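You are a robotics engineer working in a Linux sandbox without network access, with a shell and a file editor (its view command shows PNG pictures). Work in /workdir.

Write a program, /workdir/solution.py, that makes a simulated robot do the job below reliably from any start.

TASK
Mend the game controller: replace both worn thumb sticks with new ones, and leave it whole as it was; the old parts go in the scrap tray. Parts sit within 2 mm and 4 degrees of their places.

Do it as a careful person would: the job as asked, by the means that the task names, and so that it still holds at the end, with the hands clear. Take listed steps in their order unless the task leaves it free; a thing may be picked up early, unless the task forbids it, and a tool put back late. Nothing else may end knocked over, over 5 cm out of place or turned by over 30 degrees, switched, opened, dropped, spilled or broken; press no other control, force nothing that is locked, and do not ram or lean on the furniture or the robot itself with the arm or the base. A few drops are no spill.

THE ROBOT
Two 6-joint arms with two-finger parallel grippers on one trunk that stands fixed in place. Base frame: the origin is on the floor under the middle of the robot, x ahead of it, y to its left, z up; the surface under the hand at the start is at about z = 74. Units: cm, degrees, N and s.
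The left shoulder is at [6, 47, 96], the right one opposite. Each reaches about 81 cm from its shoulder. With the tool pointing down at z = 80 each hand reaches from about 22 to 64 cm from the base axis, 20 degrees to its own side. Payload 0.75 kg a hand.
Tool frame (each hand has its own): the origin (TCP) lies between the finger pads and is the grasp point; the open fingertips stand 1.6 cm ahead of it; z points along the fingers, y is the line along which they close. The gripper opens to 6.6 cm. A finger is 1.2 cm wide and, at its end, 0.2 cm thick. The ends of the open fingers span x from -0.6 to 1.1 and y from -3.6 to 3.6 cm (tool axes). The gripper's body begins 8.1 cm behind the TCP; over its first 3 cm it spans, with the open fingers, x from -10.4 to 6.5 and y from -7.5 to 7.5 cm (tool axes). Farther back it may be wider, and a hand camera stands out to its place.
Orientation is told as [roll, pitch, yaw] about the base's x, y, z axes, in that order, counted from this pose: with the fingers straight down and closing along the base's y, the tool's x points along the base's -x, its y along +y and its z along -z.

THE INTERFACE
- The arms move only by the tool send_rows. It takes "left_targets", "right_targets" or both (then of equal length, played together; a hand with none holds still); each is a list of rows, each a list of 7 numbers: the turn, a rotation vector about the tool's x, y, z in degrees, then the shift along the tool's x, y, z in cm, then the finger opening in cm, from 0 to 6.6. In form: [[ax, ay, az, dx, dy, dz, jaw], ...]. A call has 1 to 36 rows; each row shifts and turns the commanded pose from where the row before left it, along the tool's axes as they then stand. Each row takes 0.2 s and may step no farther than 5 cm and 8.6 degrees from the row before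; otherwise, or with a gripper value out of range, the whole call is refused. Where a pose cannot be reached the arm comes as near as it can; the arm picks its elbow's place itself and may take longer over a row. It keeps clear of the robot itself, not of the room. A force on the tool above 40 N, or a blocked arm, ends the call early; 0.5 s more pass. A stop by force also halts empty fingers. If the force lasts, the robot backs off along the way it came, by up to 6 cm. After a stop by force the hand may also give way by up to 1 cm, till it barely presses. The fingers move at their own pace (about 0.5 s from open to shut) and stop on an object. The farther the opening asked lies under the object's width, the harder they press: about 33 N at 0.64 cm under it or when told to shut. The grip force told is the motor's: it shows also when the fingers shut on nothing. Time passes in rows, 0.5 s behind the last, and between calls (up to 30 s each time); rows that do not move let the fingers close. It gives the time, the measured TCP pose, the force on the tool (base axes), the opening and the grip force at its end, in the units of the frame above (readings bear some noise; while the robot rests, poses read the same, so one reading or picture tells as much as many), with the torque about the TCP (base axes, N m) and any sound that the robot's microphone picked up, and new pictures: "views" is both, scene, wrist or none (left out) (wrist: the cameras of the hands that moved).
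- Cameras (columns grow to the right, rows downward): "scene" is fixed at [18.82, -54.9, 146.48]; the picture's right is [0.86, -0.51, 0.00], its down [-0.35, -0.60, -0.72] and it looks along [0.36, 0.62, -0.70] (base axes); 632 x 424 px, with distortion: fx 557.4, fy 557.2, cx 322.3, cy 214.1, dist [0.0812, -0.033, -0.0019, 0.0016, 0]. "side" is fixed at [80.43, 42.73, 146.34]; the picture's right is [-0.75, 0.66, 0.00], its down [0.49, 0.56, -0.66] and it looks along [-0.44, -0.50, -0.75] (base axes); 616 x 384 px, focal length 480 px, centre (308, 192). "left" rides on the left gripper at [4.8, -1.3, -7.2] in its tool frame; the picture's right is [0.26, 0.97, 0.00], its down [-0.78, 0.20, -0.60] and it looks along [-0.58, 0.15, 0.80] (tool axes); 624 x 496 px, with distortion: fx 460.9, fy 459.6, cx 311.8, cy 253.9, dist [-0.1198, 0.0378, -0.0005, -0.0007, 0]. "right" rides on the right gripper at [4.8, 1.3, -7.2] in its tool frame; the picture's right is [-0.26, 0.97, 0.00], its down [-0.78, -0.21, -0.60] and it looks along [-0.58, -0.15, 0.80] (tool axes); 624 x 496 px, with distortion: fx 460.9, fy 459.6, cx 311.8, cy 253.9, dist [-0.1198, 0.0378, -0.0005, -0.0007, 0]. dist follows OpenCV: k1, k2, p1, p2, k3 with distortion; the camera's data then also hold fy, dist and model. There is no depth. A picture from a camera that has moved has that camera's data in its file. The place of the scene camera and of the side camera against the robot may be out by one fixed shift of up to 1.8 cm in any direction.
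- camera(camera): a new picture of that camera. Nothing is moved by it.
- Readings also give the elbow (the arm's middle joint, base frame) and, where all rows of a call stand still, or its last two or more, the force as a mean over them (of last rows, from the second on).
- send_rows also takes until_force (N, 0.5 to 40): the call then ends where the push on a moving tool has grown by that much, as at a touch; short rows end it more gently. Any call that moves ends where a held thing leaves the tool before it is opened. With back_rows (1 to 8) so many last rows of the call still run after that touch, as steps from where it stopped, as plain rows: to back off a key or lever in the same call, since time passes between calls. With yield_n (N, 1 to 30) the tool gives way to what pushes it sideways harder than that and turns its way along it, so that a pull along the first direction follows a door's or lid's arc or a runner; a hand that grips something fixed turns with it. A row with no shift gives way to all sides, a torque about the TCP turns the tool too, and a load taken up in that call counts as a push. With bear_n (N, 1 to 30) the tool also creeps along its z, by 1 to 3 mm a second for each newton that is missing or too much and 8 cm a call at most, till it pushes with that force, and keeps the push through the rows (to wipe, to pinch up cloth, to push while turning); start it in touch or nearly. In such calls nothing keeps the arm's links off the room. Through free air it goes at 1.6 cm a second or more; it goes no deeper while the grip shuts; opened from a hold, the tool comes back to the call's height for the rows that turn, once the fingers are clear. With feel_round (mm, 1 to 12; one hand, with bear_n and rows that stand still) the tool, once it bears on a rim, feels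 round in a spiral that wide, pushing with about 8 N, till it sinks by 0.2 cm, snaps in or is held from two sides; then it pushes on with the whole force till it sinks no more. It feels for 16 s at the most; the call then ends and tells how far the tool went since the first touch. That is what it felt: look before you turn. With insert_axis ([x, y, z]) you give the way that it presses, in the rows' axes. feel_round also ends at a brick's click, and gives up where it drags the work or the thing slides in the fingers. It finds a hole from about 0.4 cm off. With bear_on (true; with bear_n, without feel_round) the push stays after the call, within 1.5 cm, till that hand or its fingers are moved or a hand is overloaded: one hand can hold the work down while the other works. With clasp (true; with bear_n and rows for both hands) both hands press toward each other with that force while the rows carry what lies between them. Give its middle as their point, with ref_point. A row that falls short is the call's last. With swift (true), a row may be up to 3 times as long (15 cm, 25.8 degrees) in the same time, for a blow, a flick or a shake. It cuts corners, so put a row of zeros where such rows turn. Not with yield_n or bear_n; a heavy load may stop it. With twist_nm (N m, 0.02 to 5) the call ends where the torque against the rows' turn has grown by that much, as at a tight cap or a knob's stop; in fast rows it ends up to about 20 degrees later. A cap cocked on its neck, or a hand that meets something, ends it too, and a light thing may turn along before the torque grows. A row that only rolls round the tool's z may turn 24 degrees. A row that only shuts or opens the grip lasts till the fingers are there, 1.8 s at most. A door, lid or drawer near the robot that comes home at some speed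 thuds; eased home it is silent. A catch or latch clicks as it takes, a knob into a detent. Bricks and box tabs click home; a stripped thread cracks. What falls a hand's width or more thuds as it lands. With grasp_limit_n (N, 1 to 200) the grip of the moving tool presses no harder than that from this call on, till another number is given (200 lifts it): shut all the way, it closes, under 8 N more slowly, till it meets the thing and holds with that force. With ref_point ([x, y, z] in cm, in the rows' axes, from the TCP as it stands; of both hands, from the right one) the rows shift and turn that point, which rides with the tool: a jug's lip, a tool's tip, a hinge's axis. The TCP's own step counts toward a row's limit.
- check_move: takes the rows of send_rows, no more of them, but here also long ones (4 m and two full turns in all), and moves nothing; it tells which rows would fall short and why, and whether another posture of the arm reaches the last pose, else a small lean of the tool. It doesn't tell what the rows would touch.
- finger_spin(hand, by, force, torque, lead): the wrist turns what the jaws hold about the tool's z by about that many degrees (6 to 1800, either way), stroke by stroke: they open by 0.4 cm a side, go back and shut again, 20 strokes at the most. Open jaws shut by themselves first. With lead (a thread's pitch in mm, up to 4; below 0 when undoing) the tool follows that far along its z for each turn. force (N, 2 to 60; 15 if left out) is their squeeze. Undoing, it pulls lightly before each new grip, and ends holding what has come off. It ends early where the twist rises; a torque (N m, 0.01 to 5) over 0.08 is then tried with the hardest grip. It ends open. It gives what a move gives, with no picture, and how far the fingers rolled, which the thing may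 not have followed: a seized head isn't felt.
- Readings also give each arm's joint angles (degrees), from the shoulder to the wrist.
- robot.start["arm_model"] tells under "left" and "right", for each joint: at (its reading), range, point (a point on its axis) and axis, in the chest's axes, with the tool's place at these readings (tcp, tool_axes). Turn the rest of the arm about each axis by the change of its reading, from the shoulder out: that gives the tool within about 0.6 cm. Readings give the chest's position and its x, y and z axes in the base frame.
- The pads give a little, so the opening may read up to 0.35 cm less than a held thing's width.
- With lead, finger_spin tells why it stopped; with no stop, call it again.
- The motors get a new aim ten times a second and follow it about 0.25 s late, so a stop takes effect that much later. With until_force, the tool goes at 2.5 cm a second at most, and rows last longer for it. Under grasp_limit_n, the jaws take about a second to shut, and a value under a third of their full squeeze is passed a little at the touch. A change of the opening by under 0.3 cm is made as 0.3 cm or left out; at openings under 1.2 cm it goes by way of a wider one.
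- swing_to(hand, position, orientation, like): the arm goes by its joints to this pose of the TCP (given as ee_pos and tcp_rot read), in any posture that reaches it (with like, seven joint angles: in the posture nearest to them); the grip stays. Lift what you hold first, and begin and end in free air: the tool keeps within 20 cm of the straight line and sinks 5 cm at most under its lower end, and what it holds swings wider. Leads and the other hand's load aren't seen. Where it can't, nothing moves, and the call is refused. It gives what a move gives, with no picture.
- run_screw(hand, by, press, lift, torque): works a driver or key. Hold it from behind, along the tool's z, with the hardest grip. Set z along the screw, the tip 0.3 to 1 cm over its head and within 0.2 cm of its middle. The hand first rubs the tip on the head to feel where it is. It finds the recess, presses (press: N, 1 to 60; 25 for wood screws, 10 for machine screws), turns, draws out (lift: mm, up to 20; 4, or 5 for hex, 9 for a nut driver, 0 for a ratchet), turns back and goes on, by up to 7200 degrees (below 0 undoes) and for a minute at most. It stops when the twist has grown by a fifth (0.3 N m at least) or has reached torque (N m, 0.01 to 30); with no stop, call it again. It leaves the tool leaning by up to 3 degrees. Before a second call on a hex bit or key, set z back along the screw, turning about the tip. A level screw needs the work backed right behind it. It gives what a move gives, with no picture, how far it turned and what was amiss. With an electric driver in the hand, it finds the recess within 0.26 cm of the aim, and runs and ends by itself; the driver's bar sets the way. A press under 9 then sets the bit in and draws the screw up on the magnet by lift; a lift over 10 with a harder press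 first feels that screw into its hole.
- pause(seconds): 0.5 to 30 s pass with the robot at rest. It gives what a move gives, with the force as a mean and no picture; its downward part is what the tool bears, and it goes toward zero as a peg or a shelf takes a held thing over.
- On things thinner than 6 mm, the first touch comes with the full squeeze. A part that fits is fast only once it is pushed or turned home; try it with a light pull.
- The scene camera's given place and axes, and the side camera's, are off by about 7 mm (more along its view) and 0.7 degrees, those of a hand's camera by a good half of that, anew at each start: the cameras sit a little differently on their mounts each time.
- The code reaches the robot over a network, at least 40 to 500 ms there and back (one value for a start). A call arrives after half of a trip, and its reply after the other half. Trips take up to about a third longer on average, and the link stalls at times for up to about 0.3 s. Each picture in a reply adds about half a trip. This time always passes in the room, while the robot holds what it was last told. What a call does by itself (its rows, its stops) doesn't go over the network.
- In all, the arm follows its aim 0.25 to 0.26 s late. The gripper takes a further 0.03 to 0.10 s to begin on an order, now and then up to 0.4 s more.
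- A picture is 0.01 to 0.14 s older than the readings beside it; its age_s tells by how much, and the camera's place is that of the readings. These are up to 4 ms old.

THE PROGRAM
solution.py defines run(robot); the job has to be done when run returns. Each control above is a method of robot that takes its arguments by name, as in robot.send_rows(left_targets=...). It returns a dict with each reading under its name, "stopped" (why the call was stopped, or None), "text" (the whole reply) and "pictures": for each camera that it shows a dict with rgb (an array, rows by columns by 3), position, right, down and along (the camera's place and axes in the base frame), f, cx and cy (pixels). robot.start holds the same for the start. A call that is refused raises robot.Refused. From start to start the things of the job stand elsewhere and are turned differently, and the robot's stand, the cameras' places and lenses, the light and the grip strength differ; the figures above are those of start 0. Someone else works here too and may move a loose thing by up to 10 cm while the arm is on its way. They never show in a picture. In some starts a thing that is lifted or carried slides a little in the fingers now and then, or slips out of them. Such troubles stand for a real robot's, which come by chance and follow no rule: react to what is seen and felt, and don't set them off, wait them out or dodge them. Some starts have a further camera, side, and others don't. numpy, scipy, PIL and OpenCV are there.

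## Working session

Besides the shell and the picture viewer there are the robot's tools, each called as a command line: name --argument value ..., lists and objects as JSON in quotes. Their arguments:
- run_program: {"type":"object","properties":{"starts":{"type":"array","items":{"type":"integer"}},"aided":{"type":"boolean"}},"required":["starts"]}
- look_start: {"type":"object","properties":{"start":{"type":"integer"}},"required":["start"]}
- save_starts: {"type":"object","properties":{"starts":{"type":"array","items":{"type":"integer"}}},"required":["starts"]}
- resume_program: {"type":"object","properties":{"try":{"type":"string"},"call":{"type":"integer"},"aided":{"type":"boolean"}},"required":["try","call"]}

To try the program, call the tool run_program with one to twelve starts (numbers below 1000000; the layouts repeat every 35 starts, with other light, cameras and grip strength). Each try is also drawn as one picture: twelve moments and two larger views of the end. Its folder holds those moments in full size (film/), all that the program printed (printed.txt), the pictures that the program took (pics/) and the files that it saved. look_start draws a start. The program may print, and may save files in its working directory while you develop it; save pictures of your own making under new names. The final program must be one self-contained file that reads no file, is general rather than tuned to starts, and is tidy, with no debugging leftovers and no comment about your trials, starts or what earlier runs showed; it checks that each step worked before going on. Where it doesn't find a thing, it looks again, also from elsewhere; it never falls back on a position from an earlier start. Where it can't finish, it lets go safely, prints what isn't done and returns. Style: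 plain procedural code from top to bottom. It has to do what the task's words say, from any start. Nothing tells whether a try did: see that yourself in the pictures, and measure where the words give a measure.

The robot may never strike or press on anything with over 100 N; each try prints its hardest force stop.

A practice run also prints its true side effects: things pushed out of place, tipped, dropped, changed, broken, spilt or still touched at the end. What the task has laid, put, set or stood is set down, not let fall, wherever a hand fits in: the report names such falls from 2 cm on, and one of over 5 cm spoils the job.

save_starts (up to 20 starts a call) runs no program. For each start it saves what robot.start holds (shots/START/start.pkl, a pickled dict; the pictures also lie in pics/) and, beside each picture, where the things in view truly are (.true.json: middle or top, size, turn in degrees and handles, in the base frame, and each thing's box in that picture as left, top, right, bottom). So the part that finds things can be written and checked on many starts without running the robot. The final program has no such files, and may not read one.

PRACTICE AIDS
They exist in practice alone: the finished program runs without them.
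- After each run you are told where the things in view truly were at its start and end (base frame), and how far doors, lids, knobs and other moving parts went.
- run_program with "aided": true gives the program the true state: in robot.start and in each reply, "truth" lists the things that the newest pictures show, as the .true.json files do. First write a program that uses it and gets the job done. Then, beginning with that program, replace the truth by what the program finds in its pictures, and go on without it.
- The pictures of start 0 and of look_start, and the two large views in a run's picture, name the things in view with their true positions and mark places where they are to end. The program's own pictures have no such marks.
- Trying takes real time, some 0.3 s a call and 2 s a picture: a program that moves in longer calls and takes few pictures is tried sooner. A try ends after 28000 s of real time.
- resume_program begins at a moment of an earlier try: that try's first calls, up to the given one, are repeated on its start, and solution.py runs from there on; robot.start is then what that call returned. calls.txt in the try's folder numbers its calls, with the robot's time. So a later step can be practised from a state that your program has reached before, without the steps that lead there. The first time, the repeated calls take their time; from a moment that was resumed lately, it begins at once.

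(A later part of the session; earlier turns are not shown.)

```bash
cd /workdir; cat > summ.py <<'E'
import json,glob,pickle
for s in range(40):
    T={}
    things=[]
    for f in glob.glob(f'shots/{s}/pics/*.true.json'):
        for t in json.load(open(f))['things']:
            k=(t['name'],tuple(t.get('centre',t.get('top'))))
            T[k]=t
    d=pickle.load(open(f'shots/{s}/start.pkl','rb'))
    print(s,list(d['pictures']),'L',d['left_ee_pos'],'R',d['right_ee_pos'], 'scene',d['pictures']['scene']['position'], 'chest',d['chest position'])
    for k,t in sorted(T.items()):
        if any(w in k[0] for w in ('game','new','scrap tray')): print('    ',k[0],k[1],t['yaw'],t['size'])
    print('      others:',sorted(set(k[0] for k in T if not any(w in k[0] for w in ('game','new','scrap','worn','retain','facepl')))))
E
python3 summ.py
```

```text
0 ['scene', 'right', 'left', 'side'] L [35.21, 22.43, 98.8] R [28.15, -6.25, 105.2] scene [ 18.82 -54.9  146.48] chest [-0.01, 0.01, 95.99]
     game controller (40.0, 9.0, 75.1) -131.0 [14.9, 11.0, 2.1]
     new thumb stick (52.6, 27.0, 75.3) -88.0 [2.6, 2.4, 2.5]
     new thumb stick (59.1, 6.4, 75.3) -71.0 [2.6, 2.4, 2.5]
     scrap tray (53.8, -22.0, 75.4) -90.0 [13.0, 13.0, 2.8]
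      others: ['flat battery', 'large parts rest', 'phone back shell', 'phone frame']
1 ['scene', 'right', 'left', 'side'] L [37.89, 25.85, 103.69] R [33.29, -11.54, 99.68] scene [ -5.54 -41.36 132.94] chest [-0.01, -0.01, 95.99]
     game controller (37.7, 6.8, 75.1) -104.0 [14.9, 11.0, 2.1]
     new thumb stick (48.6, 10.4, 75.3) 78.0 [2.6, 2.4, 2.5]
     new thumb stick (51.2, 18.1, 75.3) -68.0 [2.6, 2.4, 2.5]
     scrap tray (48.8, -12.0, 75.4) -90.0 [13.0, 13.0, 2.8]
      others: ['cloth tray', 'controller leaflet', 'flat battery', 'large parts rest', 'phone back shell', 'phone frame']
2 ['scene', 'right', 'left', 'side'] L [43.68, 27.23, 99.9] R [32.23, -14.48, 102.72] scene [  0.33  88.92 151.02] chest [0.0, 0.0, 96.0]
     game controller (38.9, 1.4, 75.1) -100.0 [14.9, 11.0, 2.1]
     new thumb stick (51.3, 10.1, 75.3) -34.0 [2.6, 2.4, 2.5]
     new thumb stick (51.4, 22.2, 75.3) -103.0 [2.6, 2.4, 2.5]
     scrap tray (48.8, -17.0, 75.4) -90.0 [13.0, 13.0, 2.8]
      others: ['cloth tray', 'controller leaflet', 'flat battery', 'large parts rest', 'phone back shell', 'phone frame']
3 ['scene', 'right', 'left', 'side'] L [31.76, 15.63, 103.19] R [27.36, -9.16, 105.66] scene [ 42.51  62.36 147.14] chest [-0.01, -0.01, 95.99]
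     game controller (37.9, -3.3, 75.1) -113.0 [14.9, 11.0, 2.1]
     new thumb stick (46.8, 11.5, 75.3) 81.0 [2.6, 2.4, 2.5]
     new thumb stick (50.0, 18.8, 75.3) 73.0 [2.6, 2.4, 2.5]
     scrap tray (55.1, 0.3, 75.4) 9.0 [13.0, 13.0, 2.8]
      others: ['flat battery', 'large parts rest', 'phone frame']
4 ['scene', 'right', 'left', 'side'] L [37.95, 17.46, 98.45] R [36.08, -20.87, 97.85] scene [ 63.61  48.21 133.76] chest [0.01, 0.0, 96.0]
     game controller (36.1, 3.0, 75.1) -129.0 [14.9, 11.0, 2.1]
     new thumb stick (39.1, -11.0, 75.3) -33.0 [2.6, 2.4, 2.5]
     new thumb stick (50.2, 9.2, 75.3) 103.0 [2.6, 2.4, 2.5]
     scrap tray (43.8, -22.0, 75.4) -90.0 [13.0, 13.0, 2.8]
      others: ['cloth tray', 'controller leaflet', 'flat battery', 'large parts rest', 'phone back shell', 'phone frame']
5 ['scene', 'right', 'left', 'side'] L [39.8, 27.42, 101.29] R [34.73, -5.77, 101.64] scene [ 63.73  66.42 133.24] chest [-0.0, -0.01, 96.0]
     game controller (34.1, 13.2, 75.1) -141.0 [14.9, 11.0, 2.1]
     new thumb stick (54.5, 6.0, 75.3) 159.0 [2.6, 2.4, 2.5]
     new thumb stick (56.2, 16.9, 75.3) 22.0 [2.6, 2.4, 2.5]
     scrap tray (45.6, -6.2, 75.4) -157.0 [13.0, 13.0, 2.8]
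      others: ['cloth tray', 'controller leaflet', 'flat battery', 'large parts rest', 'phone back shell', 'phone frame']
6 ['scene', 'right', 'left', 'side'] L [37.74, 42.8, 101.97] R [28.76, -0.99, 104.62] scene [  2.18  74.19 133.97] chest [-0.01, -0.02, 96.0]
     game controller (38.5, 15.2, 75.1) -35.0 [14.9, 11.0, 2.1]
     new thumb stick (29.7, 37.2, 75.3) -138.0 [2.6, 2.4, 2.5]
     new thumb stick (46.1, 30.7, 75.3) -22.0 [2.6, 2.4, 2.5]
     scrap tray (43.8, -7.0, 75.4) -90.0 [13.0, 13.0, 2.8]
      others: ['cloth tray', 'flat battery', 'large parts rest', 'phone back shell', 'phone frame']
7 ['scene', 'right', 'left', 'side'] L [45.09, 30.26, 98.35] R [34.74, -5.66, 101.67] scene [ 49.06 -69.53 177.63] chest [-0.01, -0.02, 95.98]
     game controller (43.8, 13.5, 75.1) -95.0 [14.9, 11.0, 2.1]
     new thumb stick (49.0, 27.2, 75.3) 47.0 [2.6, 2.4, 2.5]
     new thumb stick (55.5, 34.1, 75.3) 63.0 [2.6, 2.4, 2.5]
     scrap tray (53.8, -17.0, 75.4) -90.0 [13.0, 13.0, 2.8]
      others: ['controller leaflet', 'flat battery', 'large parts rest', 'phone back shell', 'phone frame']
8 ['scene', 'right', 'left', 'side'] L [34.46, 7.52, 101.85] R [31.69, -15.69, 104.29] scene [ 67.89 -42.51 151.93] chest [0.01, 0.01, 95.99]
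     game controller (35.2, -8.8, 75.1) -101.0 [14.9, 11.0, 2.1]
     new thumb stick (44.5, 17.4, 75.3) -122.0 [2.6, 2.4, 2.5]
     new thumb stick (44.9, 24.3, 75.3) -42.0 [2.6, 2.4, 2.5]
     scrap tray (43.8, -27.0, 75.4) -90.0 [13.0, 13.0, 2.8]
      others: ['controller leaflet', 'flat battery', 'large parts rest', 'phone back shell', 'phone frame']
9 ['scene', 'right', 'left', 'side'] L [36.81, 30.24, 97.24] R [28.5, -4.14, 106.28] scene [ 45.58  74.52 139.74] chest [0.03, 0.0, 95.99]
     game controller (40.3, 6.4, 75.1) -89.0 [14.9, 11.0, 2.1]
     new thumb stick (37.3, 26.2, 75.3) -28.0 [2.6, 2.4, 2.5]
     new thumb stick (50.7, 21.2, 75.3) -167.0 [2.6, 2.4, 2.5]
     scrap tray (53.8, -12.0, 75.4) -90.0 [13.0, 13.0, 2.8]
      others: ['flat battery', 'large parts rest', 'phone back shell', 'phone frame']
10 ['scene', 'right', 'left', 'side'] L [45.89, 31.76, 99.15] R [28.44, -4.72, 105.27] scene [ 17.13  71.43 128.41] chest [-0.01, -0.01, 96.01]
     game controller (40.3, 5.6, 75.1) -55.0 [14.9, 11.0, 2.1]
     new thumb stick (35.3, 19.7, 75.3) 4.0 [2.6, 2.4, 2.5]
     new thumb stick (42.9, 24.3, 75.3) 153.0 [2.6, 2.4, 2.5]
     scrap tray (43.8, -12.0, 75.4) -90.0 [13.0, 13.0, 2.8]
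      others: ['cloth tray', 'controller leaflet', 'flat battery', 'large parts rest', 'phone back shell', 'phone frame']
11 ['scene', 'right', 'left', 'side'] L [34.54, 7.01, 97.06] R [26.25, -12.23, 107.36] scene [ 21.28  54.33 132.38] chest [0.01, -0.01, 95.99]
     game controller (35.9, -4.7, 75.1) -100.0 [14.9, 11.0, 2.1]
     new thumb stick (45.1, 15.3, 75.3) -111.0 [2.6, 2.4, 2.5]
     new thumb stick (51.1, -5.4, 75.3) -36.0 [2.6, 2.4, 2.5]
     scrap tray (43.8, -22.0, 75.4) -90.0 [13.0, 13.0, 2.8]
      others: ['controller leaflet', 'large parts rest', 'phone back shell', 'phone frame']
12 ['scene', 'right', 'left', 'side'] L [37.33, 31.16, 103.58] R [28.74, -0.86, 103.34] scene [ 23.13  62.72 141.75] chest [-0.01, -0.03, 96.0]
     game controller (38.2, 17.8, 75.1) -72.0 [14.9, 11.0, 2.1]
     new thumb stick (53.4, 21.1, 75.3) -146.0 [2.6, 2.4, 2.5]
     new thumb stick (59.1, 20.5, 75.3) 42.0 [2.6, 2.4, 2.5]
     scrap tray (51.1, -2.9, 75.4) 83.0 [13.0, 13.0, 2.8]
      others: ['flat battery', 'large parts rest', 'phone back shell', 'phone frame']
13 ['scene', 'right', 'left', 'side'] L [41.97, 32.81, 102.68] R [34.82, -4.64, 101.68] scene [ 13.94 -81.85 146.42] chest [-0.01, 0.0, 96.01]
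     game controller (52.1, 23.2, 75.1) -16.0 [14.9, 11.0, 2.1]
     new thumb stick (41.1, 5.3, 75.3) -42.0 [2.6, 2.4, 2.5]
     new thumb stick (51.6, 7.2, 75.3) 138.0 [2.6, 2.4, 2.5]
     scrap tray (53.8, -12.0, 75.4) -90.0 [13.0, 13.0, 2.8]
      others: ['cloth tray', 'controller leaflet', 'flat battery', 'large parts rest', 'phone back shell', 'phone frame']
14 ['scene', 'right', 'left', 'side'] L [42.69, 31.06, 102.61] R [35.02, -2.65, 97.83] scene [ 11.88 -77.48 156.54] chest [-0.01, 0.0, 95.99]
     game controller (48.5, 15.0, 75.1) -61.0 [14.9, 11.0, 2.1]
     new thumb stick (56.5, 27.7, 75.3) 156.0 [2.6, 2.4, 2.5]
     new thumb stick (57.7, 32.8, 75.3) -177.0 [2.6, 2.4, 2.5]
     scrap tray (58.8, -12.0, 75.4) -90.0 [13.0, 13.0, 2.8]
      others: ['cloth tray', 'flat battery', 'large parts rest', 'phone back shell', 'phone frame']
15 ['scene', 'right', 'left', 'side'] L [31.36, 16.54, 106.2] R [27.97, -6.94, 103.39] scene [ 55.6   54.79 144.64] chest [-0.0, 0.0, 96.01]
     game controller (35.0, 3.3, 75.1) -27.0 [14.9, 11.0, 2.1]
     new thumb stick (41.2, -10.5, 75.3) 172.0 [2.6, 2.4, 2.5]
     new thumb stick (42.0, 27.2, 75.3) -32.0 [2.6, 2.4, 2.5]
     scrap tray (43.8, -22.0, 75.4) -90.0 [13.0, 13.0, 2.8]
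      others: ['controller leaflet', 'flat battery', 'large parts rest', 'phone back shell', 'phone frame']
16 ['scene', 'right', 'left', 'side'] L [35.14, 41.66, 99.35] R [39.77, -59.54, 93.73] scene [ -2.7   39.48 157.83] chest [0.0, 0.0, 95.98]
     game controller (36.2, 24.3, 75.1) -80.0 [14.9, 11.0, 2.1]
     new thumb stick (43.1, 11.8, 75.3) -132.0 [2.6, 2.4, 2.5]
     new thumb stick (48.8, 7.1, 75.3) -125.0 [2.6, 2.4, 2.5]
      others: ['cloth tray', 'flat battery', 'four-hole caddy', 'large parts rest', 'lens brush', 'phone back shell', 'phone frame']
17 ['scene', 'right', 'left', 'side'] L [26.1, 12.68, 107.79] R [27.96, -7.13, 106.75] scene [ 33.95 -49.98 150.22] chest [-0.01, -0.0, 96.01]
     game controller (44.2, 1.4, 75.1) -26.0 [14.9, 11.0, 2.1]
     new thumb stick (44.3, 26.9, 75.3) 114.0 [2.6, 2.4, 2.5]
     new thumb stick (44.9, 13.1, 75.3) 59.0 [2.6, 2.4, 2.5]
     scrap tray (48.8, -22.0, 75.4) -90.0 [13.0, 13.0, 2.8]
      others: ['phone frame']
18 ['scene', 'right', 'left', 'side'] L [39.47, 31.88, 107.22] R [28.5, -3.92, 104.71] scene [ -7.89  65.95 181.93] chest [-0.01, -0.02, 95.98]
     game controller (34.7, 8.3, 75.1) -38.0 [14.9, 11.0, 2.1]
     new thumb stick (46.1, 27.5, 75.3) -154.0 [2.6, 2.4, 2.5]
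     new thumb stick (48.1, 36.4, 75.3) 129.0 [2.6, 2.4, 2.5]
     scrap tray (43.8, -12.0, 75.4) -90.0 [13.0, 13.0, 2.8]
      others: ['cloth tray', 'controller leaflet', 'flat battery', 'large parts rest', 'phone back shell', 'phone frame']
19 ['scene', 'right', 'left', 'side'] L [43.15, 40.53, 107.66] R [35.04, -2.4, 98.76] scene [ 32.35 -51.64 133.3 ] chest [0.0, 0.01, 96.0]
     game controller (44.9, 17.4, 75.1) -84.0 [14.9, 11.0, 2.1]
     new thumb stick (30.1, 21.2, 75.3) -5.0 [2.6, 2.4, 2.5]
     new thumb stick (34.6, 10.7, 75.3) 54.0 [2.6, 2.4, 2.5]
     scrap tray (43.8, -7.0, 75.4) -90.0 [13.0, 13.0, 2.8]
      others: ['cloth tray', 'controller leaflet', 'flat battery', 'large parts rest', 'phone back shell', 'phone frame']
20 ['scene', 'right', 'left', 'side'] L [32.86, 31.79, 105.29] R [34.55, -6.51, 100.66] scene [-20.54  44.   133.08] chest [0.0, 0.0, 95.99]
     game controller (26.5, 11.6, 75.1) -60.0 [14.9, 11.0, 2.1]
     new thumb stick (39.5, 18.9, 75.3) 21.0 [2.6, 2.4, 2.5]
     new thumb stick (43.9, 4.5, 75.3) -117.0 [2.6, 2.4, 2.5]
     scrap tray (43.8, -12.0, 75.4) -90.0 [13.0, 13.0, 2.8]
      others: ['cloth tray', 'controller leaflet', 'flat battery', 'large parts rest', 'phone back shell', 'phone frame']
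21 ['scene', 'right', 'left', 'side'] L [32.45, 14.11, 104.12] R [37.97, -17.16, 99.34] scene [ 23.14  54.74 131.92] chest [0.01, -0.0, 95.98]
     game controller (43.7, -0.6, 75.1) -147.0 [14.9, 11.0, 2.1]
     new thumb stick (52.6, 13.1, 75.3) -103.0 [2.6, 2.4, 2.5]
     new thumb stick (57.7, 9.8, 75.3) 101.0 [2.6, 2.4, 2.5]
     scrap tray (58.8, -22.0, 75.4) -90.0 [13.0, 13.0, 2.8]
      others: ['cloth tray', 'flat battery', 'large parts rest', 'phone frame']
22 ['scene', 'right', 'left', 'side'] L [44.01, 27.78, 100.62] R [33.45, -11.31, 101.19] scene [ 27.    96.14 148.67] chest [0.01, 0.01, 96.0]
     game controller (43.3, 10.7, 75.1) -122.0 [14.9, 11.0, 2.1]
     new thumb stick (56.8, 8.5, 75.3) 99.0 [2.6, 2.4, 2.5]
     new thumb stick (58.1, 21.5, 75.3) 180.0 [2.6, 2.4, 2.5]
     scrap tray (58.8, -17.0, 75.4) -90.0 [13.0, 13.0, 2.8]
      others: ['cloth tray', 'flat battery', 'large parts rest', 'phone back shell', 'phone frame']
23 ['scene', 'right', 'left', 'side'] L [34.24, 8.47, 101.42] R [33.35, -25.25, 105.98] scene [  8.05 -64.06 136.43] chest [0.01, -0.01, 96.0]
     game controller (33.6, -7.2, 75.1) -67.0 [14.9, 11.0, 2.1]
     new thumb stick (44.9, -11.3, 75.3) 141.0 [2.6, 2.4, 2.5]
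     new thumb stick (54.0, 19.2, 75.3) -41.0 [2.6, 2.4, 2.5]
     scrap tray (48.8, -27.0, 75.4) -90.0 [13.0, 13.0, 2.8]
      others: ['cloth tray', 'flat battery', 'large parts rest', 'phone back shell', 'phone frame']
24 ['scene', 'right', 'left', 'side'] L [30.87, 17.27, 106.55] R [34.67, -5.94, 100.8] scene [-14.07  37.51 140.39] chest [0.01, -0.0, 96.02]
     game controller (38.7, 10.4, 75.1) -127.0 [14.9, 11.0, 2.1]
     new thumb stick (50.8, 0.0, 75.3) -79.0 [2.6, 2.4, 2.5]
     new thumb stick (51.9, 27.4, 75.3) -31.0 [2.6, 2.4, 2.5]
     scrap tray (38.7, -10.4, 75.4) 154.0 [13.0, 13.0, 2.8]
      others: ['controller leaflet', 'flat battery', 'large parts rest', 'phone back shell', 'phone frame']
25 ['scene', 'right', 'left', 'side'] L [38.2, 29.97, 106.6] R [33.3, -11.45, 98.71] scene [ 27.18 -54.42 139.66] chest [0.01, 0.0, 96.0]
     game controller (47.1, 9.8, 75.1) -72.0 [14.9, 11.0, 2.1]
     new thumb stick (59.4, 6.9, 75.3) 117.0 [2.6, 2.4, 2.5]
     new thumb stick (69.9, 30.5, 75.3) -59.0 [2.6, 2.4, 2.5]
     scrap tray (58.8, -17.0, 75.4) -90.0 [13.0, 13.0, 2.8]
      others: ['cloth tray', 'flat battery', 'large parts rest', 'phone back shell', 'phone frame']
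26 ['scene', 'right', 'left', 'side'] L [34.39, 30.74, 98.77] R [28.68, 0.41, 94.87] scene [  2.45  90.47 166.03] chest [-0.01, 0.0, 95.98]
     game controller (37.5, 17.9, 75.1) -132.0 [14.9, 11.0, 2.1]
     new thumb stick (35.1, 34.5, 75.3) -160.0 [2.6, 2.4, 2.5]
     new thumb stick (40.2, 4.3, 75.3) 171.0 [2.6, 2.4, 2.5]
     scrap tray (43.8, -7.0, 75.4) -90.0 [13.0, 13.0, 2.8]
      others: ['cloth tray', 'controller leaflet', 'flat battery', 'large parts rest', 'phone back shell', 'phone frame']
27 ['scene', 'right', 'left', 'side'] L [37.0, 19.5, 102.13] R [33.97, -9.18, 97.19] scene [-11.16  35.49 136.04] chest [-0.01, -0.0, 96.01]
     game controller (37.3, 3.4, 75.1) -105.0 [14.9, 11.0, 2.1]
     new thumb stick (43.9, 22.3, 75.3) -103.0 [2.6, 2.4, 2.5]
     new thumb stick (49.0, 12.5, 75.3) -29.0 [2.6, 2.4, 2.5]
     scrap tray (48.8, -17.0, 75.4) -90.0 [13.0, 13.0, 2.8]
      others: ['cloth tray', 'controller leaflet', 'flat battery', 'large parts rest', 'phone back shell', 'phone frame']
28 ['scene', 'right', 'left', 'side'] L [42.9, 24.84, 98.37] R [34.83, -4.87, 102.67] scene [ -5.79  42.03 144.98] chest [0.01, -0.01, 95.99]
     game controller (30.7, 5.1, 75.1) -76.0 [14.9, 11.0, 2.1]
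     new thumb stick (39.3, 26.2, 75.3) -128.0 [2.6, 2.4, 2.5]
     new thumb stick (45.7, 13.6, 75.3) 143.0 [2.6, 2.4, 2.5]
     scrap tray (43.8, -17.0, 75.4) -90.0 [13.0, 13.0, 2.8]
      others: ['controller leaflet', 'flat battery', 'large parts rest', 'phone back shell', 'phone frame']
29 ['scene', 'right', 'left', 'side'] L [28.19, 6.6, 107.21] R [35.75, -21.63, 106.12] scene [ 23.06 -73.29 127.32] chest [0.0, -0.0, 96.01]
     game controller (39.1, -7.5, 75.1) -99.0 [14.9, 11.0, 2.1]
     new thumb stick (52.0, 18.1, 75.3) 10.0 [2.6, 2.4, 2.5]
     new thumb stick (53.2, -4.2, 75.3) -176.0 [2.6, 2.4, 2.5]
     scrap tray (48.8, -27.0, 75.4) -90.0 [13.0, 13.0, 2.8]
      others: ['cloth tray', 'phone frame']
30 ['scene', 'right', 'left', 'side'] L [38.24, 16.7, 97.36] R [37.16, -19.08, 100.63] scene [ -6.39  35.63 141.53] chest [-0.01, 0.0, 95.99]
     game controller (33.5, -4.3, 75.1) -77.0 [14.9, 11.0, 2.1]
     new thumb stick (45.8, 13.6, 75.3) -120.0 [2.6, 2.4, 2.5]
     new thumb stick (45.9, 3.8, 75.3) -176.0 [2.6, 2.4, 2.5]
     scrap tray (48.8, -22.0, 75.4) -90.0 [13.0, 13.0, 2.8]
      others: ['cloth tray', 'controller leaflet', 'flat battery', 'large parts rest', 'phone back shell', 'phone frame']
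31 ['scene', 'right', 'left', 'side'] L [35.3, 31.98, 108.19] R [28.73, -0.33, 104.62] scene [ 34.46 -40.4  153.12] chest [0.01, -0.01, 96.0]
     game controller (33.3, 16.9, 75.1) -32.0 [14.9, 11.0, 2.1]
     new thumb stick (36.6, 29.7, 75.3) -20.0 [2.6, 2.4, 2.5]
     new thumb stick (46.5, 21.5, 75.3) -84.0 [2.6, 2.4, 2.5]
     scrap tray (43.8, -12.0, 75.4) -90.0 [13.0, 13.0, 2.8]
      others: ['controller leaflet', 'flat battery', 'large parts rest', 'phone back shell', 'phone frame']
32 ['scene', 'right', 'left', 'side'] L [37.33, 18.86, 102.13] R [33.29, -11.71, 100.42] scene [ -5.34  37.92 141.34] chest [0.01, -0.01, 96.0]
     game controller (35.1, 3.0, 75.1) -77.0 [14.9, 11.0, 2.1]
     new thumb stick (44.1, 15.1, 75.3) 115.0 [2.6, 2.4, 2.5]
     new thumb stick (45.7, -8.8, 75.3) -91.0 [2.6, 2.4, 2.5]
     scrap tray (43.8, -27.0, 75.4) -90.0 [13.0, 13.0, 2.8]
      others: ['controller leaflet', 'flat battery', 'large parts rest', 'phone back shell', 'phone frame']
33 ['scene', 'right', 'left', 'side'] L [32.41, 14.27, 105.74] R [28.08, -6.68, 106.51] scene [ 38.87 -52.58 147.38] chest [-0.0, -0.01, 95.99]
     game controller (43.4, 1.6, 75.1) -81.0 [14.9, 11.0, 2.1]
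     new thumb stick (49.4, 16.6, 75.3) 12.0 [2.6, 2.4, 2.5]
     new thumb stick (51.5, 24.8, 75.3) -54.0 [2.6, 2.4, 2.5]
     scrap tray (48.8, -22.0, 75.4) -90.0 [13.0, 13.0, 2.8]
      others: ['flat battery', 'large parts rest', 'phone back shell', 'phone frame']
34 ['scene', 'right', 'left', 'side'] L [37.23, 27.64, 101.15] R [34.72, -5.55, 101.6] scene [ 72.36  78.81 165.5 ] chest [-0.02, -0.0, 96.0]
     game controller (32.6, 8.8, 75.1) -67.0 [14.9, 11.0, 2.1]
     new thumb stick (39.2, -7.4, 75.3) 84.0 [2.6, 2.4, 2.5]
     new thumb stick (53.6, 23.7, 75.3) 48.0 [2.6, 2.4, 2.5]
     scrap tray (48.8, -22.0, 75.4) -90.0 [13.0, 13.0, 2.8]
      others: ['controller leaflet', 'flat battery', 'large parts rest', 'phone back shell', 'phone frame']
35 ['scene', 'right', 'left', 'side'] L [35.09, 22.68, 103.26] R [34.37, -7.67, 102.86] scene [ 15.9  -65.08 132.56] chest [0.01, -0.0, 96.0]
     game controller (40.0, 9.0, 75.1) -131.0 [14.9, 11.0, 2.1]
     new thumb stick (52.6, 27.0, 75.3) -88.0 [2.6, 2.4, 2.5]
     new thumb stick (59.1, 6.4, 75.3) -71.0 [2.6, 2.4, 2.5]
     scrap tray (53.8, -22.0, 75.4) -90.0 [13.0, 13.0, 2.8]
      others: ['controller leaflet', 'flat battery', 'large parts rest', 'phone back shell', 'phone frame']
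36 ['scene', 'right', 'left', 'side'] L [36.55, 20.26, 102.67] R [34.15, -8.59, 102.09] scene [ 26.4  -58.39 134.31] chest [-0.01, 0.01, 96.01]
     game controller (37.7, 6.8, 75.1) -104.0 [14.9, 11.0, 2.1]
     new thumb stick (48.6, 10.4, 75.3) 78.0 [2.6, 2.4, 2.5]
     new thumb stick (51.2, 18.1, 75.3) -68.0 [2.6, 2.4, 2.5]
     scrap tray (48.8, -12.0, 75.4) -90.0 [13.0, 13.0, 2.8]
      others: ['cloth tray', 'controller leaflet', 'flat battery', 'large parts rest', 'phone back shell', 'phone frame']
37 ['scene', 'right', 'left', 'side'] L [26.97, 10.46, 107.05] R [32.3, -14.29, 99.59] scene [ 17.63  44.48 148.87] chest [0.01, 0.01, 96.02]
     game controller (38.9, 1.4, 75.1) -100.0 [14.9, 11.0, 2.1]
     new thumb stick (51.3, 10.1, 75.3) -34.0 [2.6, 2.4, 2.5]
     new thumb stick (51.4, 22.2, 75.3) -103.0 [2.6, 2.4, 2.5]
     scrap tray (48.8, -17.0, 75.4) -90.0 [13.0, 13.0, 2.8]
      others: ['cloth tray', 'controller leaflet']
38 ['scene', 'right', 'left', 'side'] L [31.59, 16.01, 107.72] R [32.61, -13.46, 104.1] scene [ 29.13  77.63 179.48] chest [0.01, -0.01, 95.99]
     game controller (37.9, -3.3, 75.1) -113.0 [14.9, 11.0, 2.1]
     new thumb stick (46.8, 11.5, 75.3) 81.0 [2.6, 2.4, 2.5]
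     new thumb stick (50.0, 18.8, 75.3) 73.0 [2.6, 2.4, 2.5]
     scrap tray (55.1, 0.3, 75.4) 9.0 [13.0, 13.0, 2.8]
      others: ['cloth tray', 'phone frame']
39 ['scene', 'right', 'left', 'side'] L [33.6, 11.07, 102.12] R [32.26, -14.22, 99.73] scene [ -7.49  35.13 133.94] chest [-0.01, -0.01, 95.98]
     game controller (36.1, 3.0, 75.1) -129.0 [14.9, 11.0, 2.1]
     new thumb stick (39.1, -11.0, 75.3) -33.0 [2.6, 2.4, 2.5]
     new thumb stick (50.2, 9.2, 75.3) 103.0 [2.6, 2.4, 2.5]
     scrap tray (43.8, -22.0, 75.4) -90.0 [13.0, 13.0, 2.8]
      others: ['cloth tray', 'controller leaflet', 'flat battery', 'large parts rest', 'phone back shell', 'phone frame']
```

```bash
cd /workdir; mkdir -p v; cat > mont.py <<'E'
import sys,cv2,numpy as np
def mont(files,cols,out,scale=1.0,labels=None):
    ims=[cv2.imread(f) if isinstance(f,str) else f for f in files]
    if scale!=1: ims=[cv2.resize(i,None,fx=scale,fy=scale,interpolation=cv2.INTER_AREA if scale<1 else cv2.INTER_CUBIC) for i in ims]
    h=max(i.shape[0] for i in ims);w=max(i.shape[1] for i in ims)
    rows=(len(ims)+cols-1)//cols
    M=np.zeros((rows*h,cols*w,3),np.uint8)
    for k,i in enumerate(ims):
        y,x=(k//cols)*h,(k%cols)*w
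        M[y:y+i.shape[0],x:x+i.shape[1]]=i
        lab=labels[k] if labels else (files[k].split('/')[-1] if isinstance(files[k],str) else '')
        cv2.putText(M,str(lab),(x+4,y+16),0,0.5,(0,255,255),1)
    cv2.imwrite(out,M)
if __name__=='__main__':
    mont(sys.argv[4:],int(sys.argv[2]),sys.argv[1],float(sys.argv[3]))
E
python3 -c "
from mont import *
mont([f'shots/{s}/pics/000_scene.png' for s in range(12)],3,'v/a.png',0.9,list(range(12)))
mont([f'shots/{s}/pics/000_left.png' for s in range(12)],4,'v/b.png',0.75,list(range(12)))
i=cv2.imread('shots/0/pics/000_scene.png')
cv2.imwrite('v/c.png',cv2.resize(i[0:320,180:600],None,fx=3.5,fy=3.5,interpolation=cv2.INTER_CUBIC))
"
```

```text
(no output)
```

View /workdir/v/a.png

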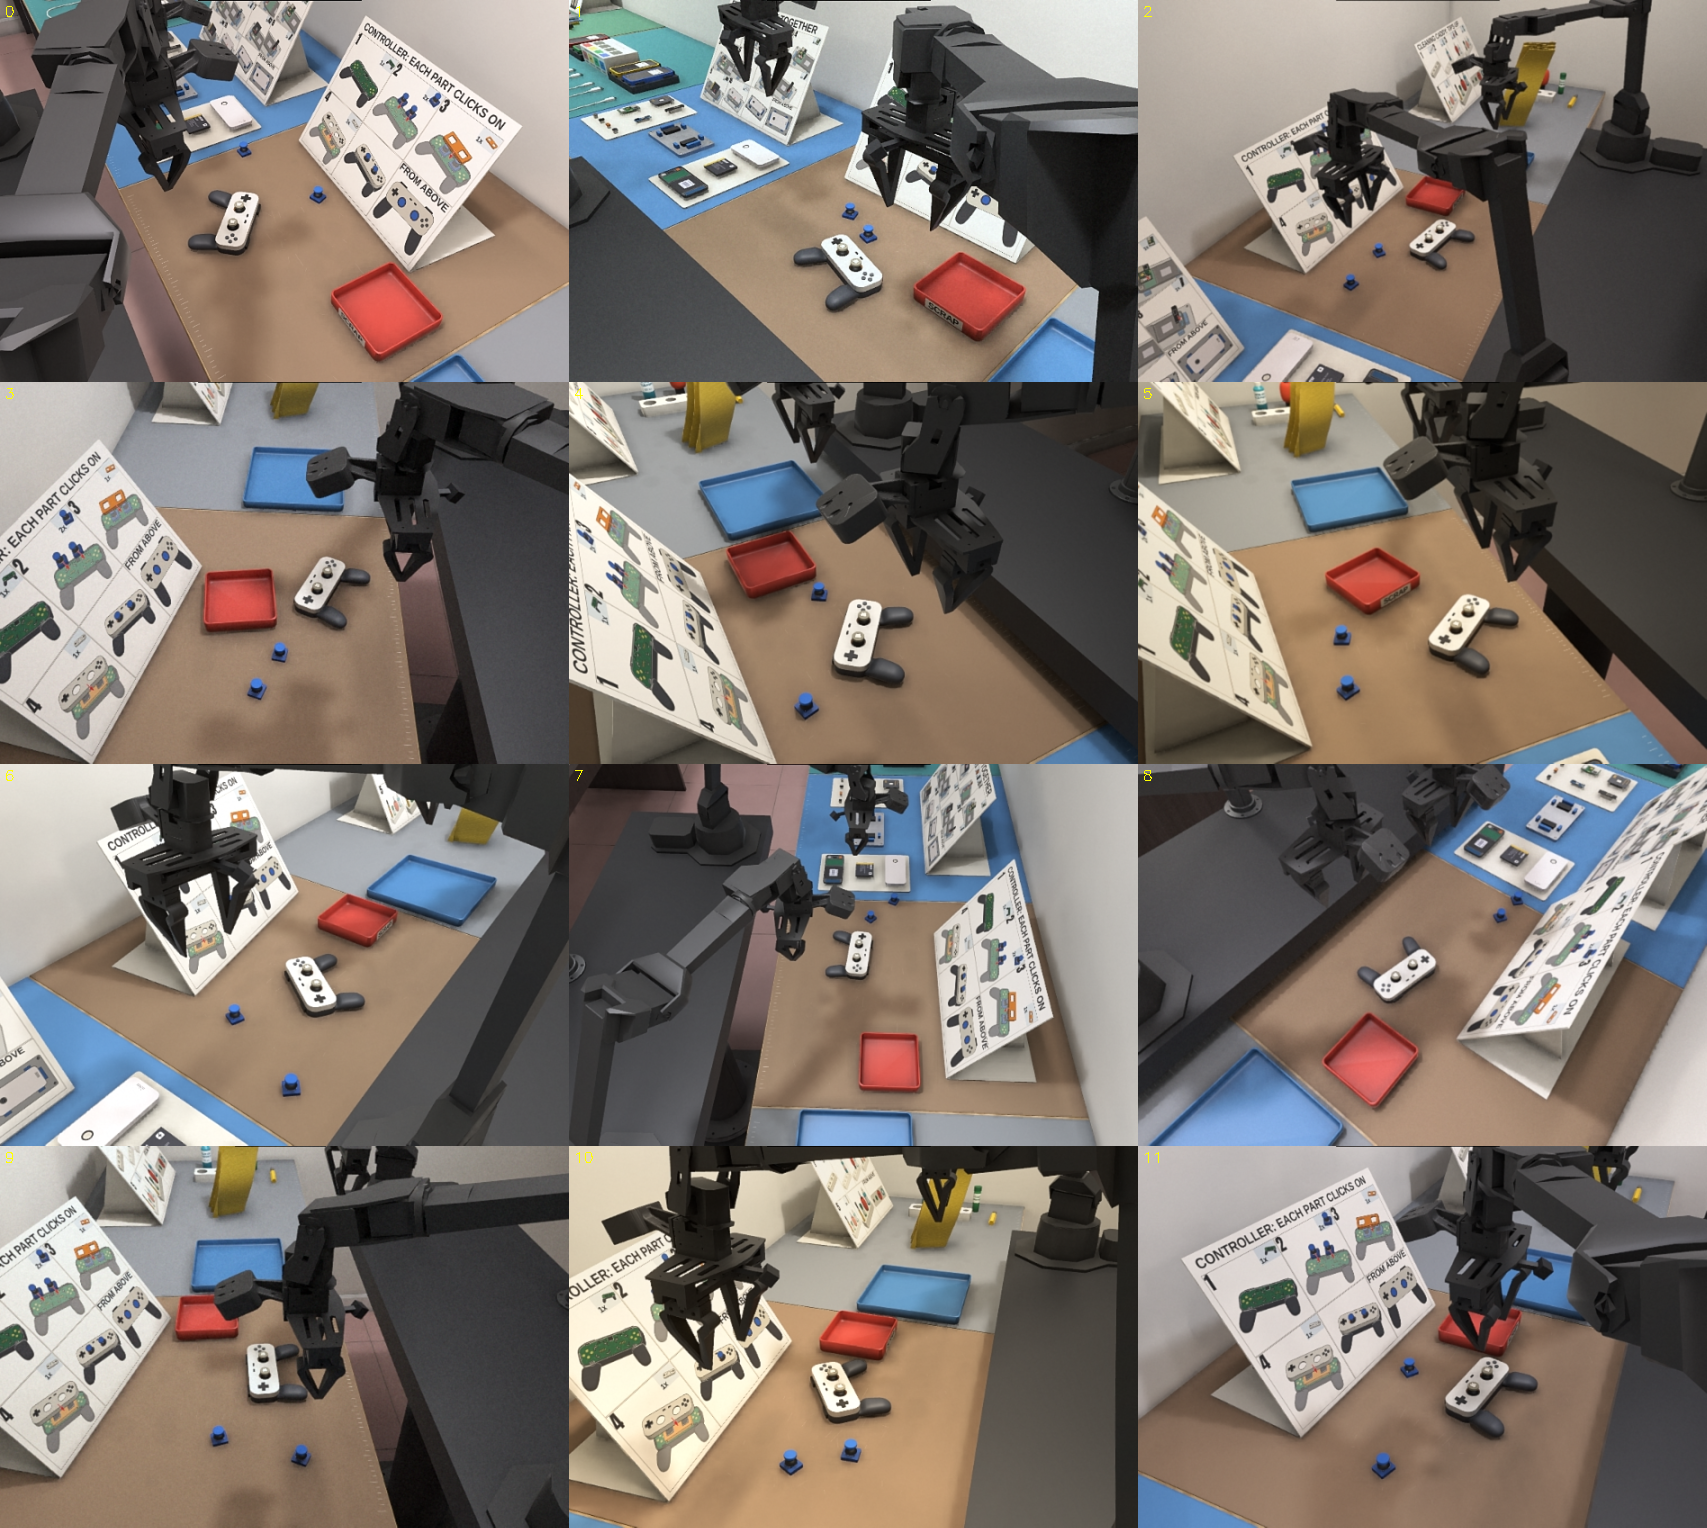

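View /workdir/v/b.png

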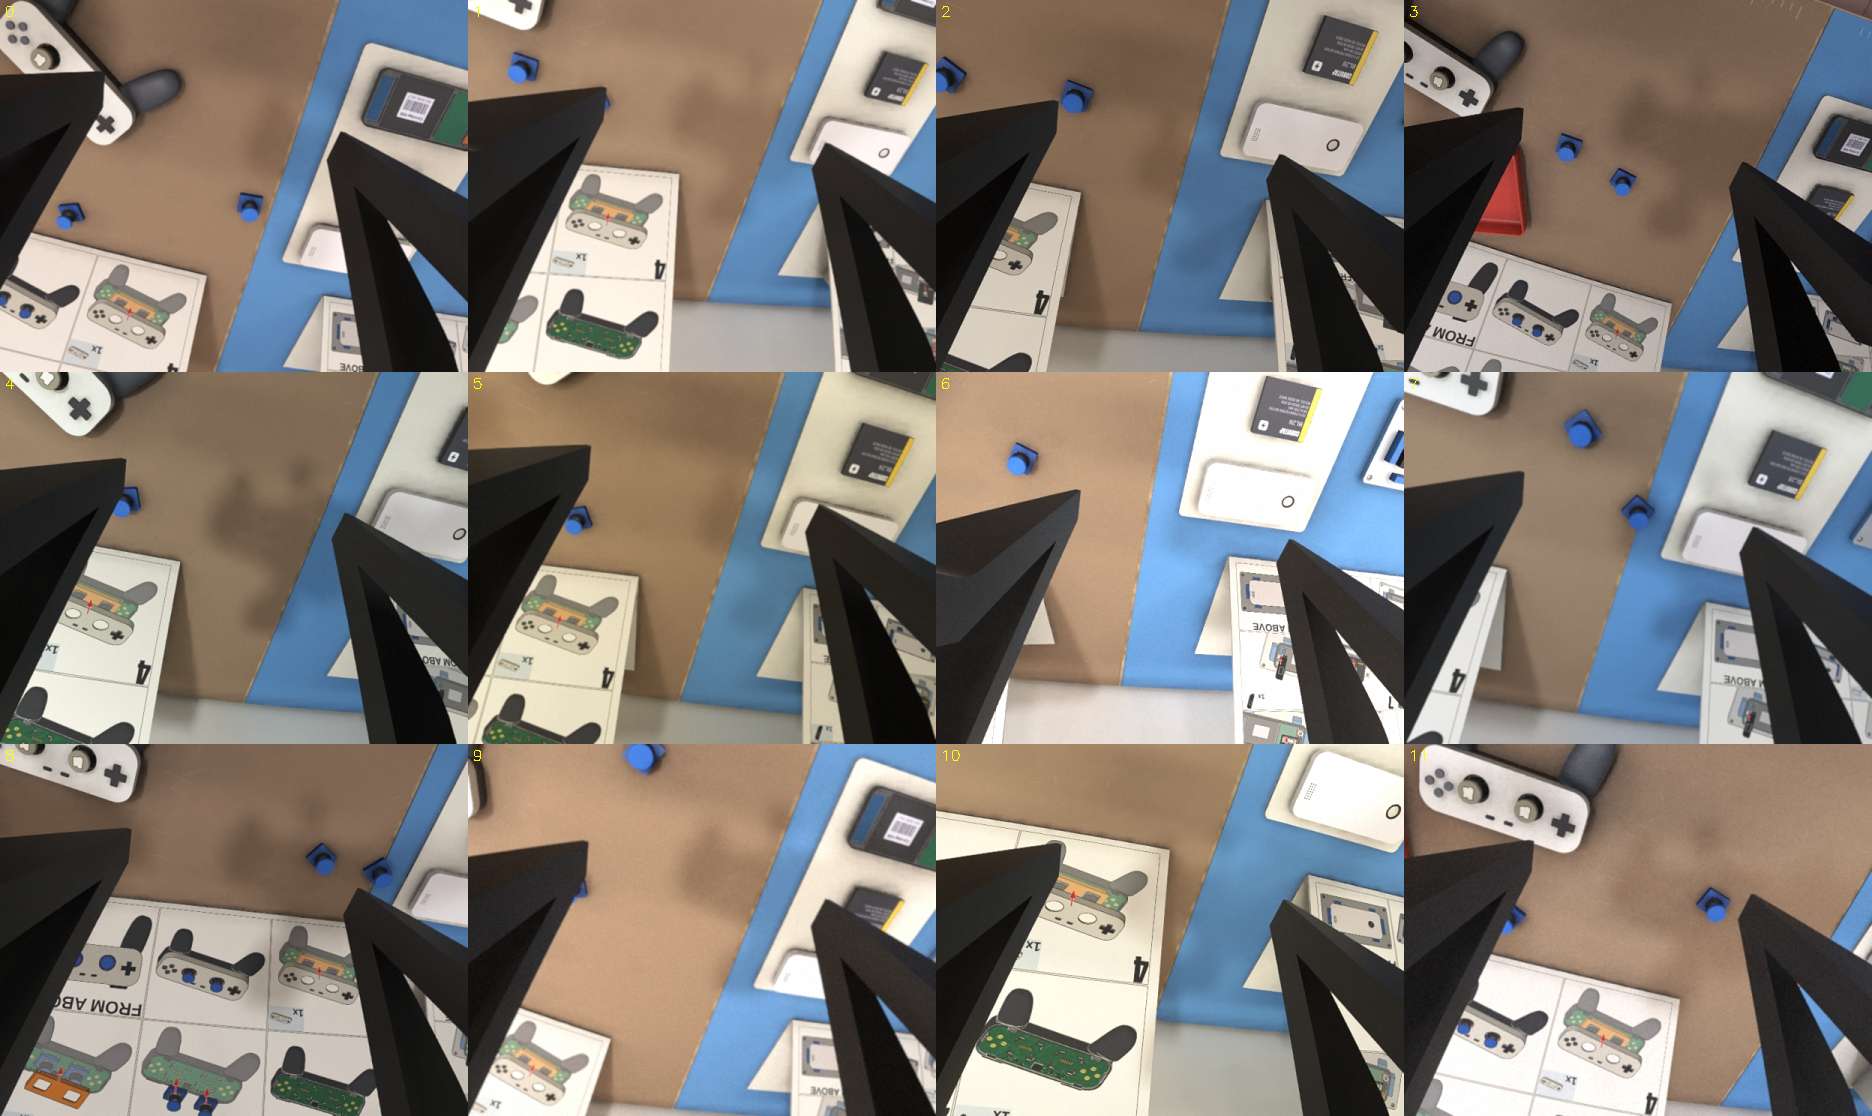

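View /workdir/v/c.png

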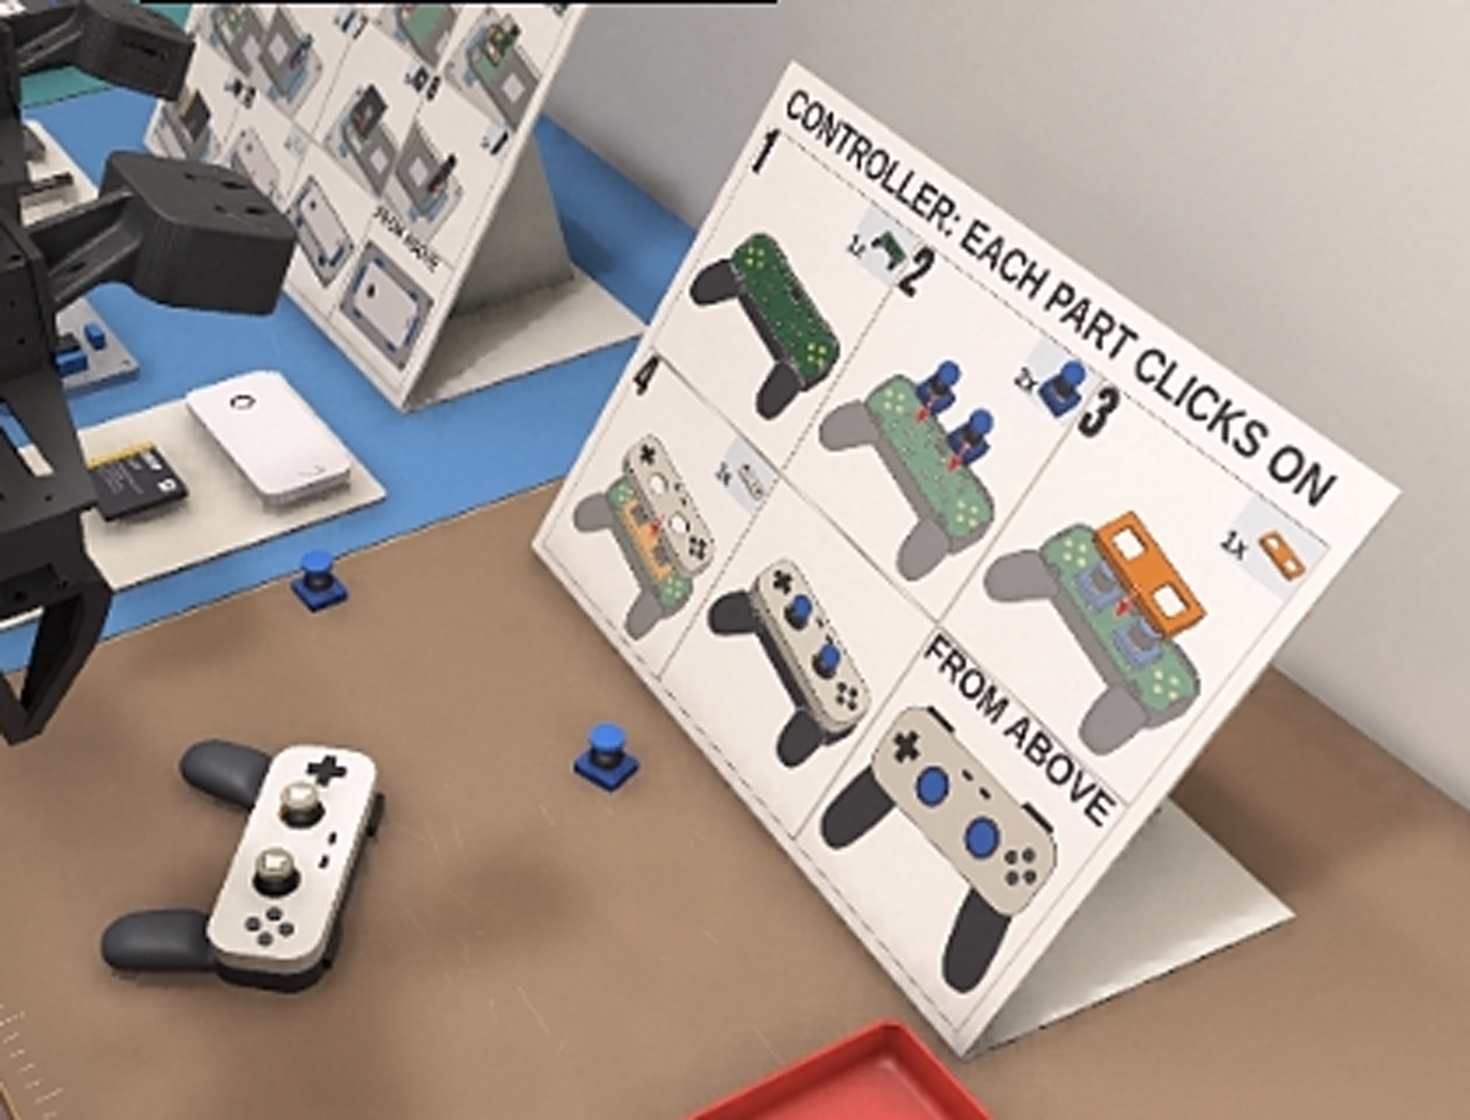

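```bash
cd /workdir
cat > solution.py <<'E'
import numpy as np, pickle, os
from scipy.spatial.transform import Rotation as Rot
R0=np.diag([-1.,1,-1])
def rot(rpy): return Rot.from_euler('xyz',rpy,degrees=True).as_matrix()@R0
def run(robot):
    print(os.getcwd(), [k for k in dir(robot) if k[0]!='_'])
    st=robot.start
    print(st.keys()); print(st['truth'])
    cmd={h:[np.array(st[h+'_ee_pos']),rot(st[h+'_tcp_rot'])] for h in ('left','right')}
    log=[]
    def go(h,p,rpy,jaw=6.6,views='wrist',step=2.5,**k):
        p0,Ra=cmd[h]; Rb=rot(rpy); p=np.array(p,float)
        rv=Rot.from_matrix(Ra.T@Rb).as_rotvec(degrees=True)
        n=int(max(1,np.ceil(np.linalg.norm(p-p0)/step),np.ceil(np.linalg.norm(rv)/7)))
        rows=[];R=Ra
        for i in range(n):
            rows.append([*(rv/n),*(R.T@(p-p0)/n),jaw]); R=R@Rot.from_rotvec(rv/n,degrees=True).as_matrix()
        rows.append([0]*6+[jaw])
        r=robot.send_rows(**{h+'_targets':[[float(x) for x in q] for q in rows]},views=views,**k)
        cmd[h]=[p,Rb]
        print('GO',h,p,rpy,'->',r[h+'_ee_pos'],r[h+'_tcp_rot'],r[h+'_contact_force'],r['time_s'],r['stopped'])
        log.append(dict(r))
        return r
    r=go('right',[30,-25,100],[0,0,0],views='none')
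    print(r['text'])
    r=go('left',[45,12,95],[0,0,0],views='both')
    print(r['text']); print(r['truth'])
    go('left',[43,9,88],[0,0,-41])
    go('left',[41.8,7.4,83],[0,0,-41])
    go('left',[41.8,7.4,83],[0,0,49])
    go('left',[41.8,7.4,80.5],[0,0,49])
    go('left',[41.8,7.4,90],[0,0,0],views='none')
    go('left',[52.6,27,84],[0,0,0])
    go('left',[52.6,27,79],[0,0,0])
    go('left',[52.6,27,79],[0,0,-60])
    go('left',[52.6,27,79],[0,0,60])
    go('left',[50,15,92],[0,0,0],views='none')
    go('left',[56,10,90],[0,-25,0])
    go('left',[56,0,90],[0,-25,0])
    go('left',[45,10,95],[0,0,0],jaw=3.0)
    go('left',[45,10,95],[0,0,0],jaw=1.5)
    go('left',[45,10,95],[0,0,0],jaw=0)
    pickle.dump(log,open('log0.pkl','wb'))
E
```

```text
(no output)
```

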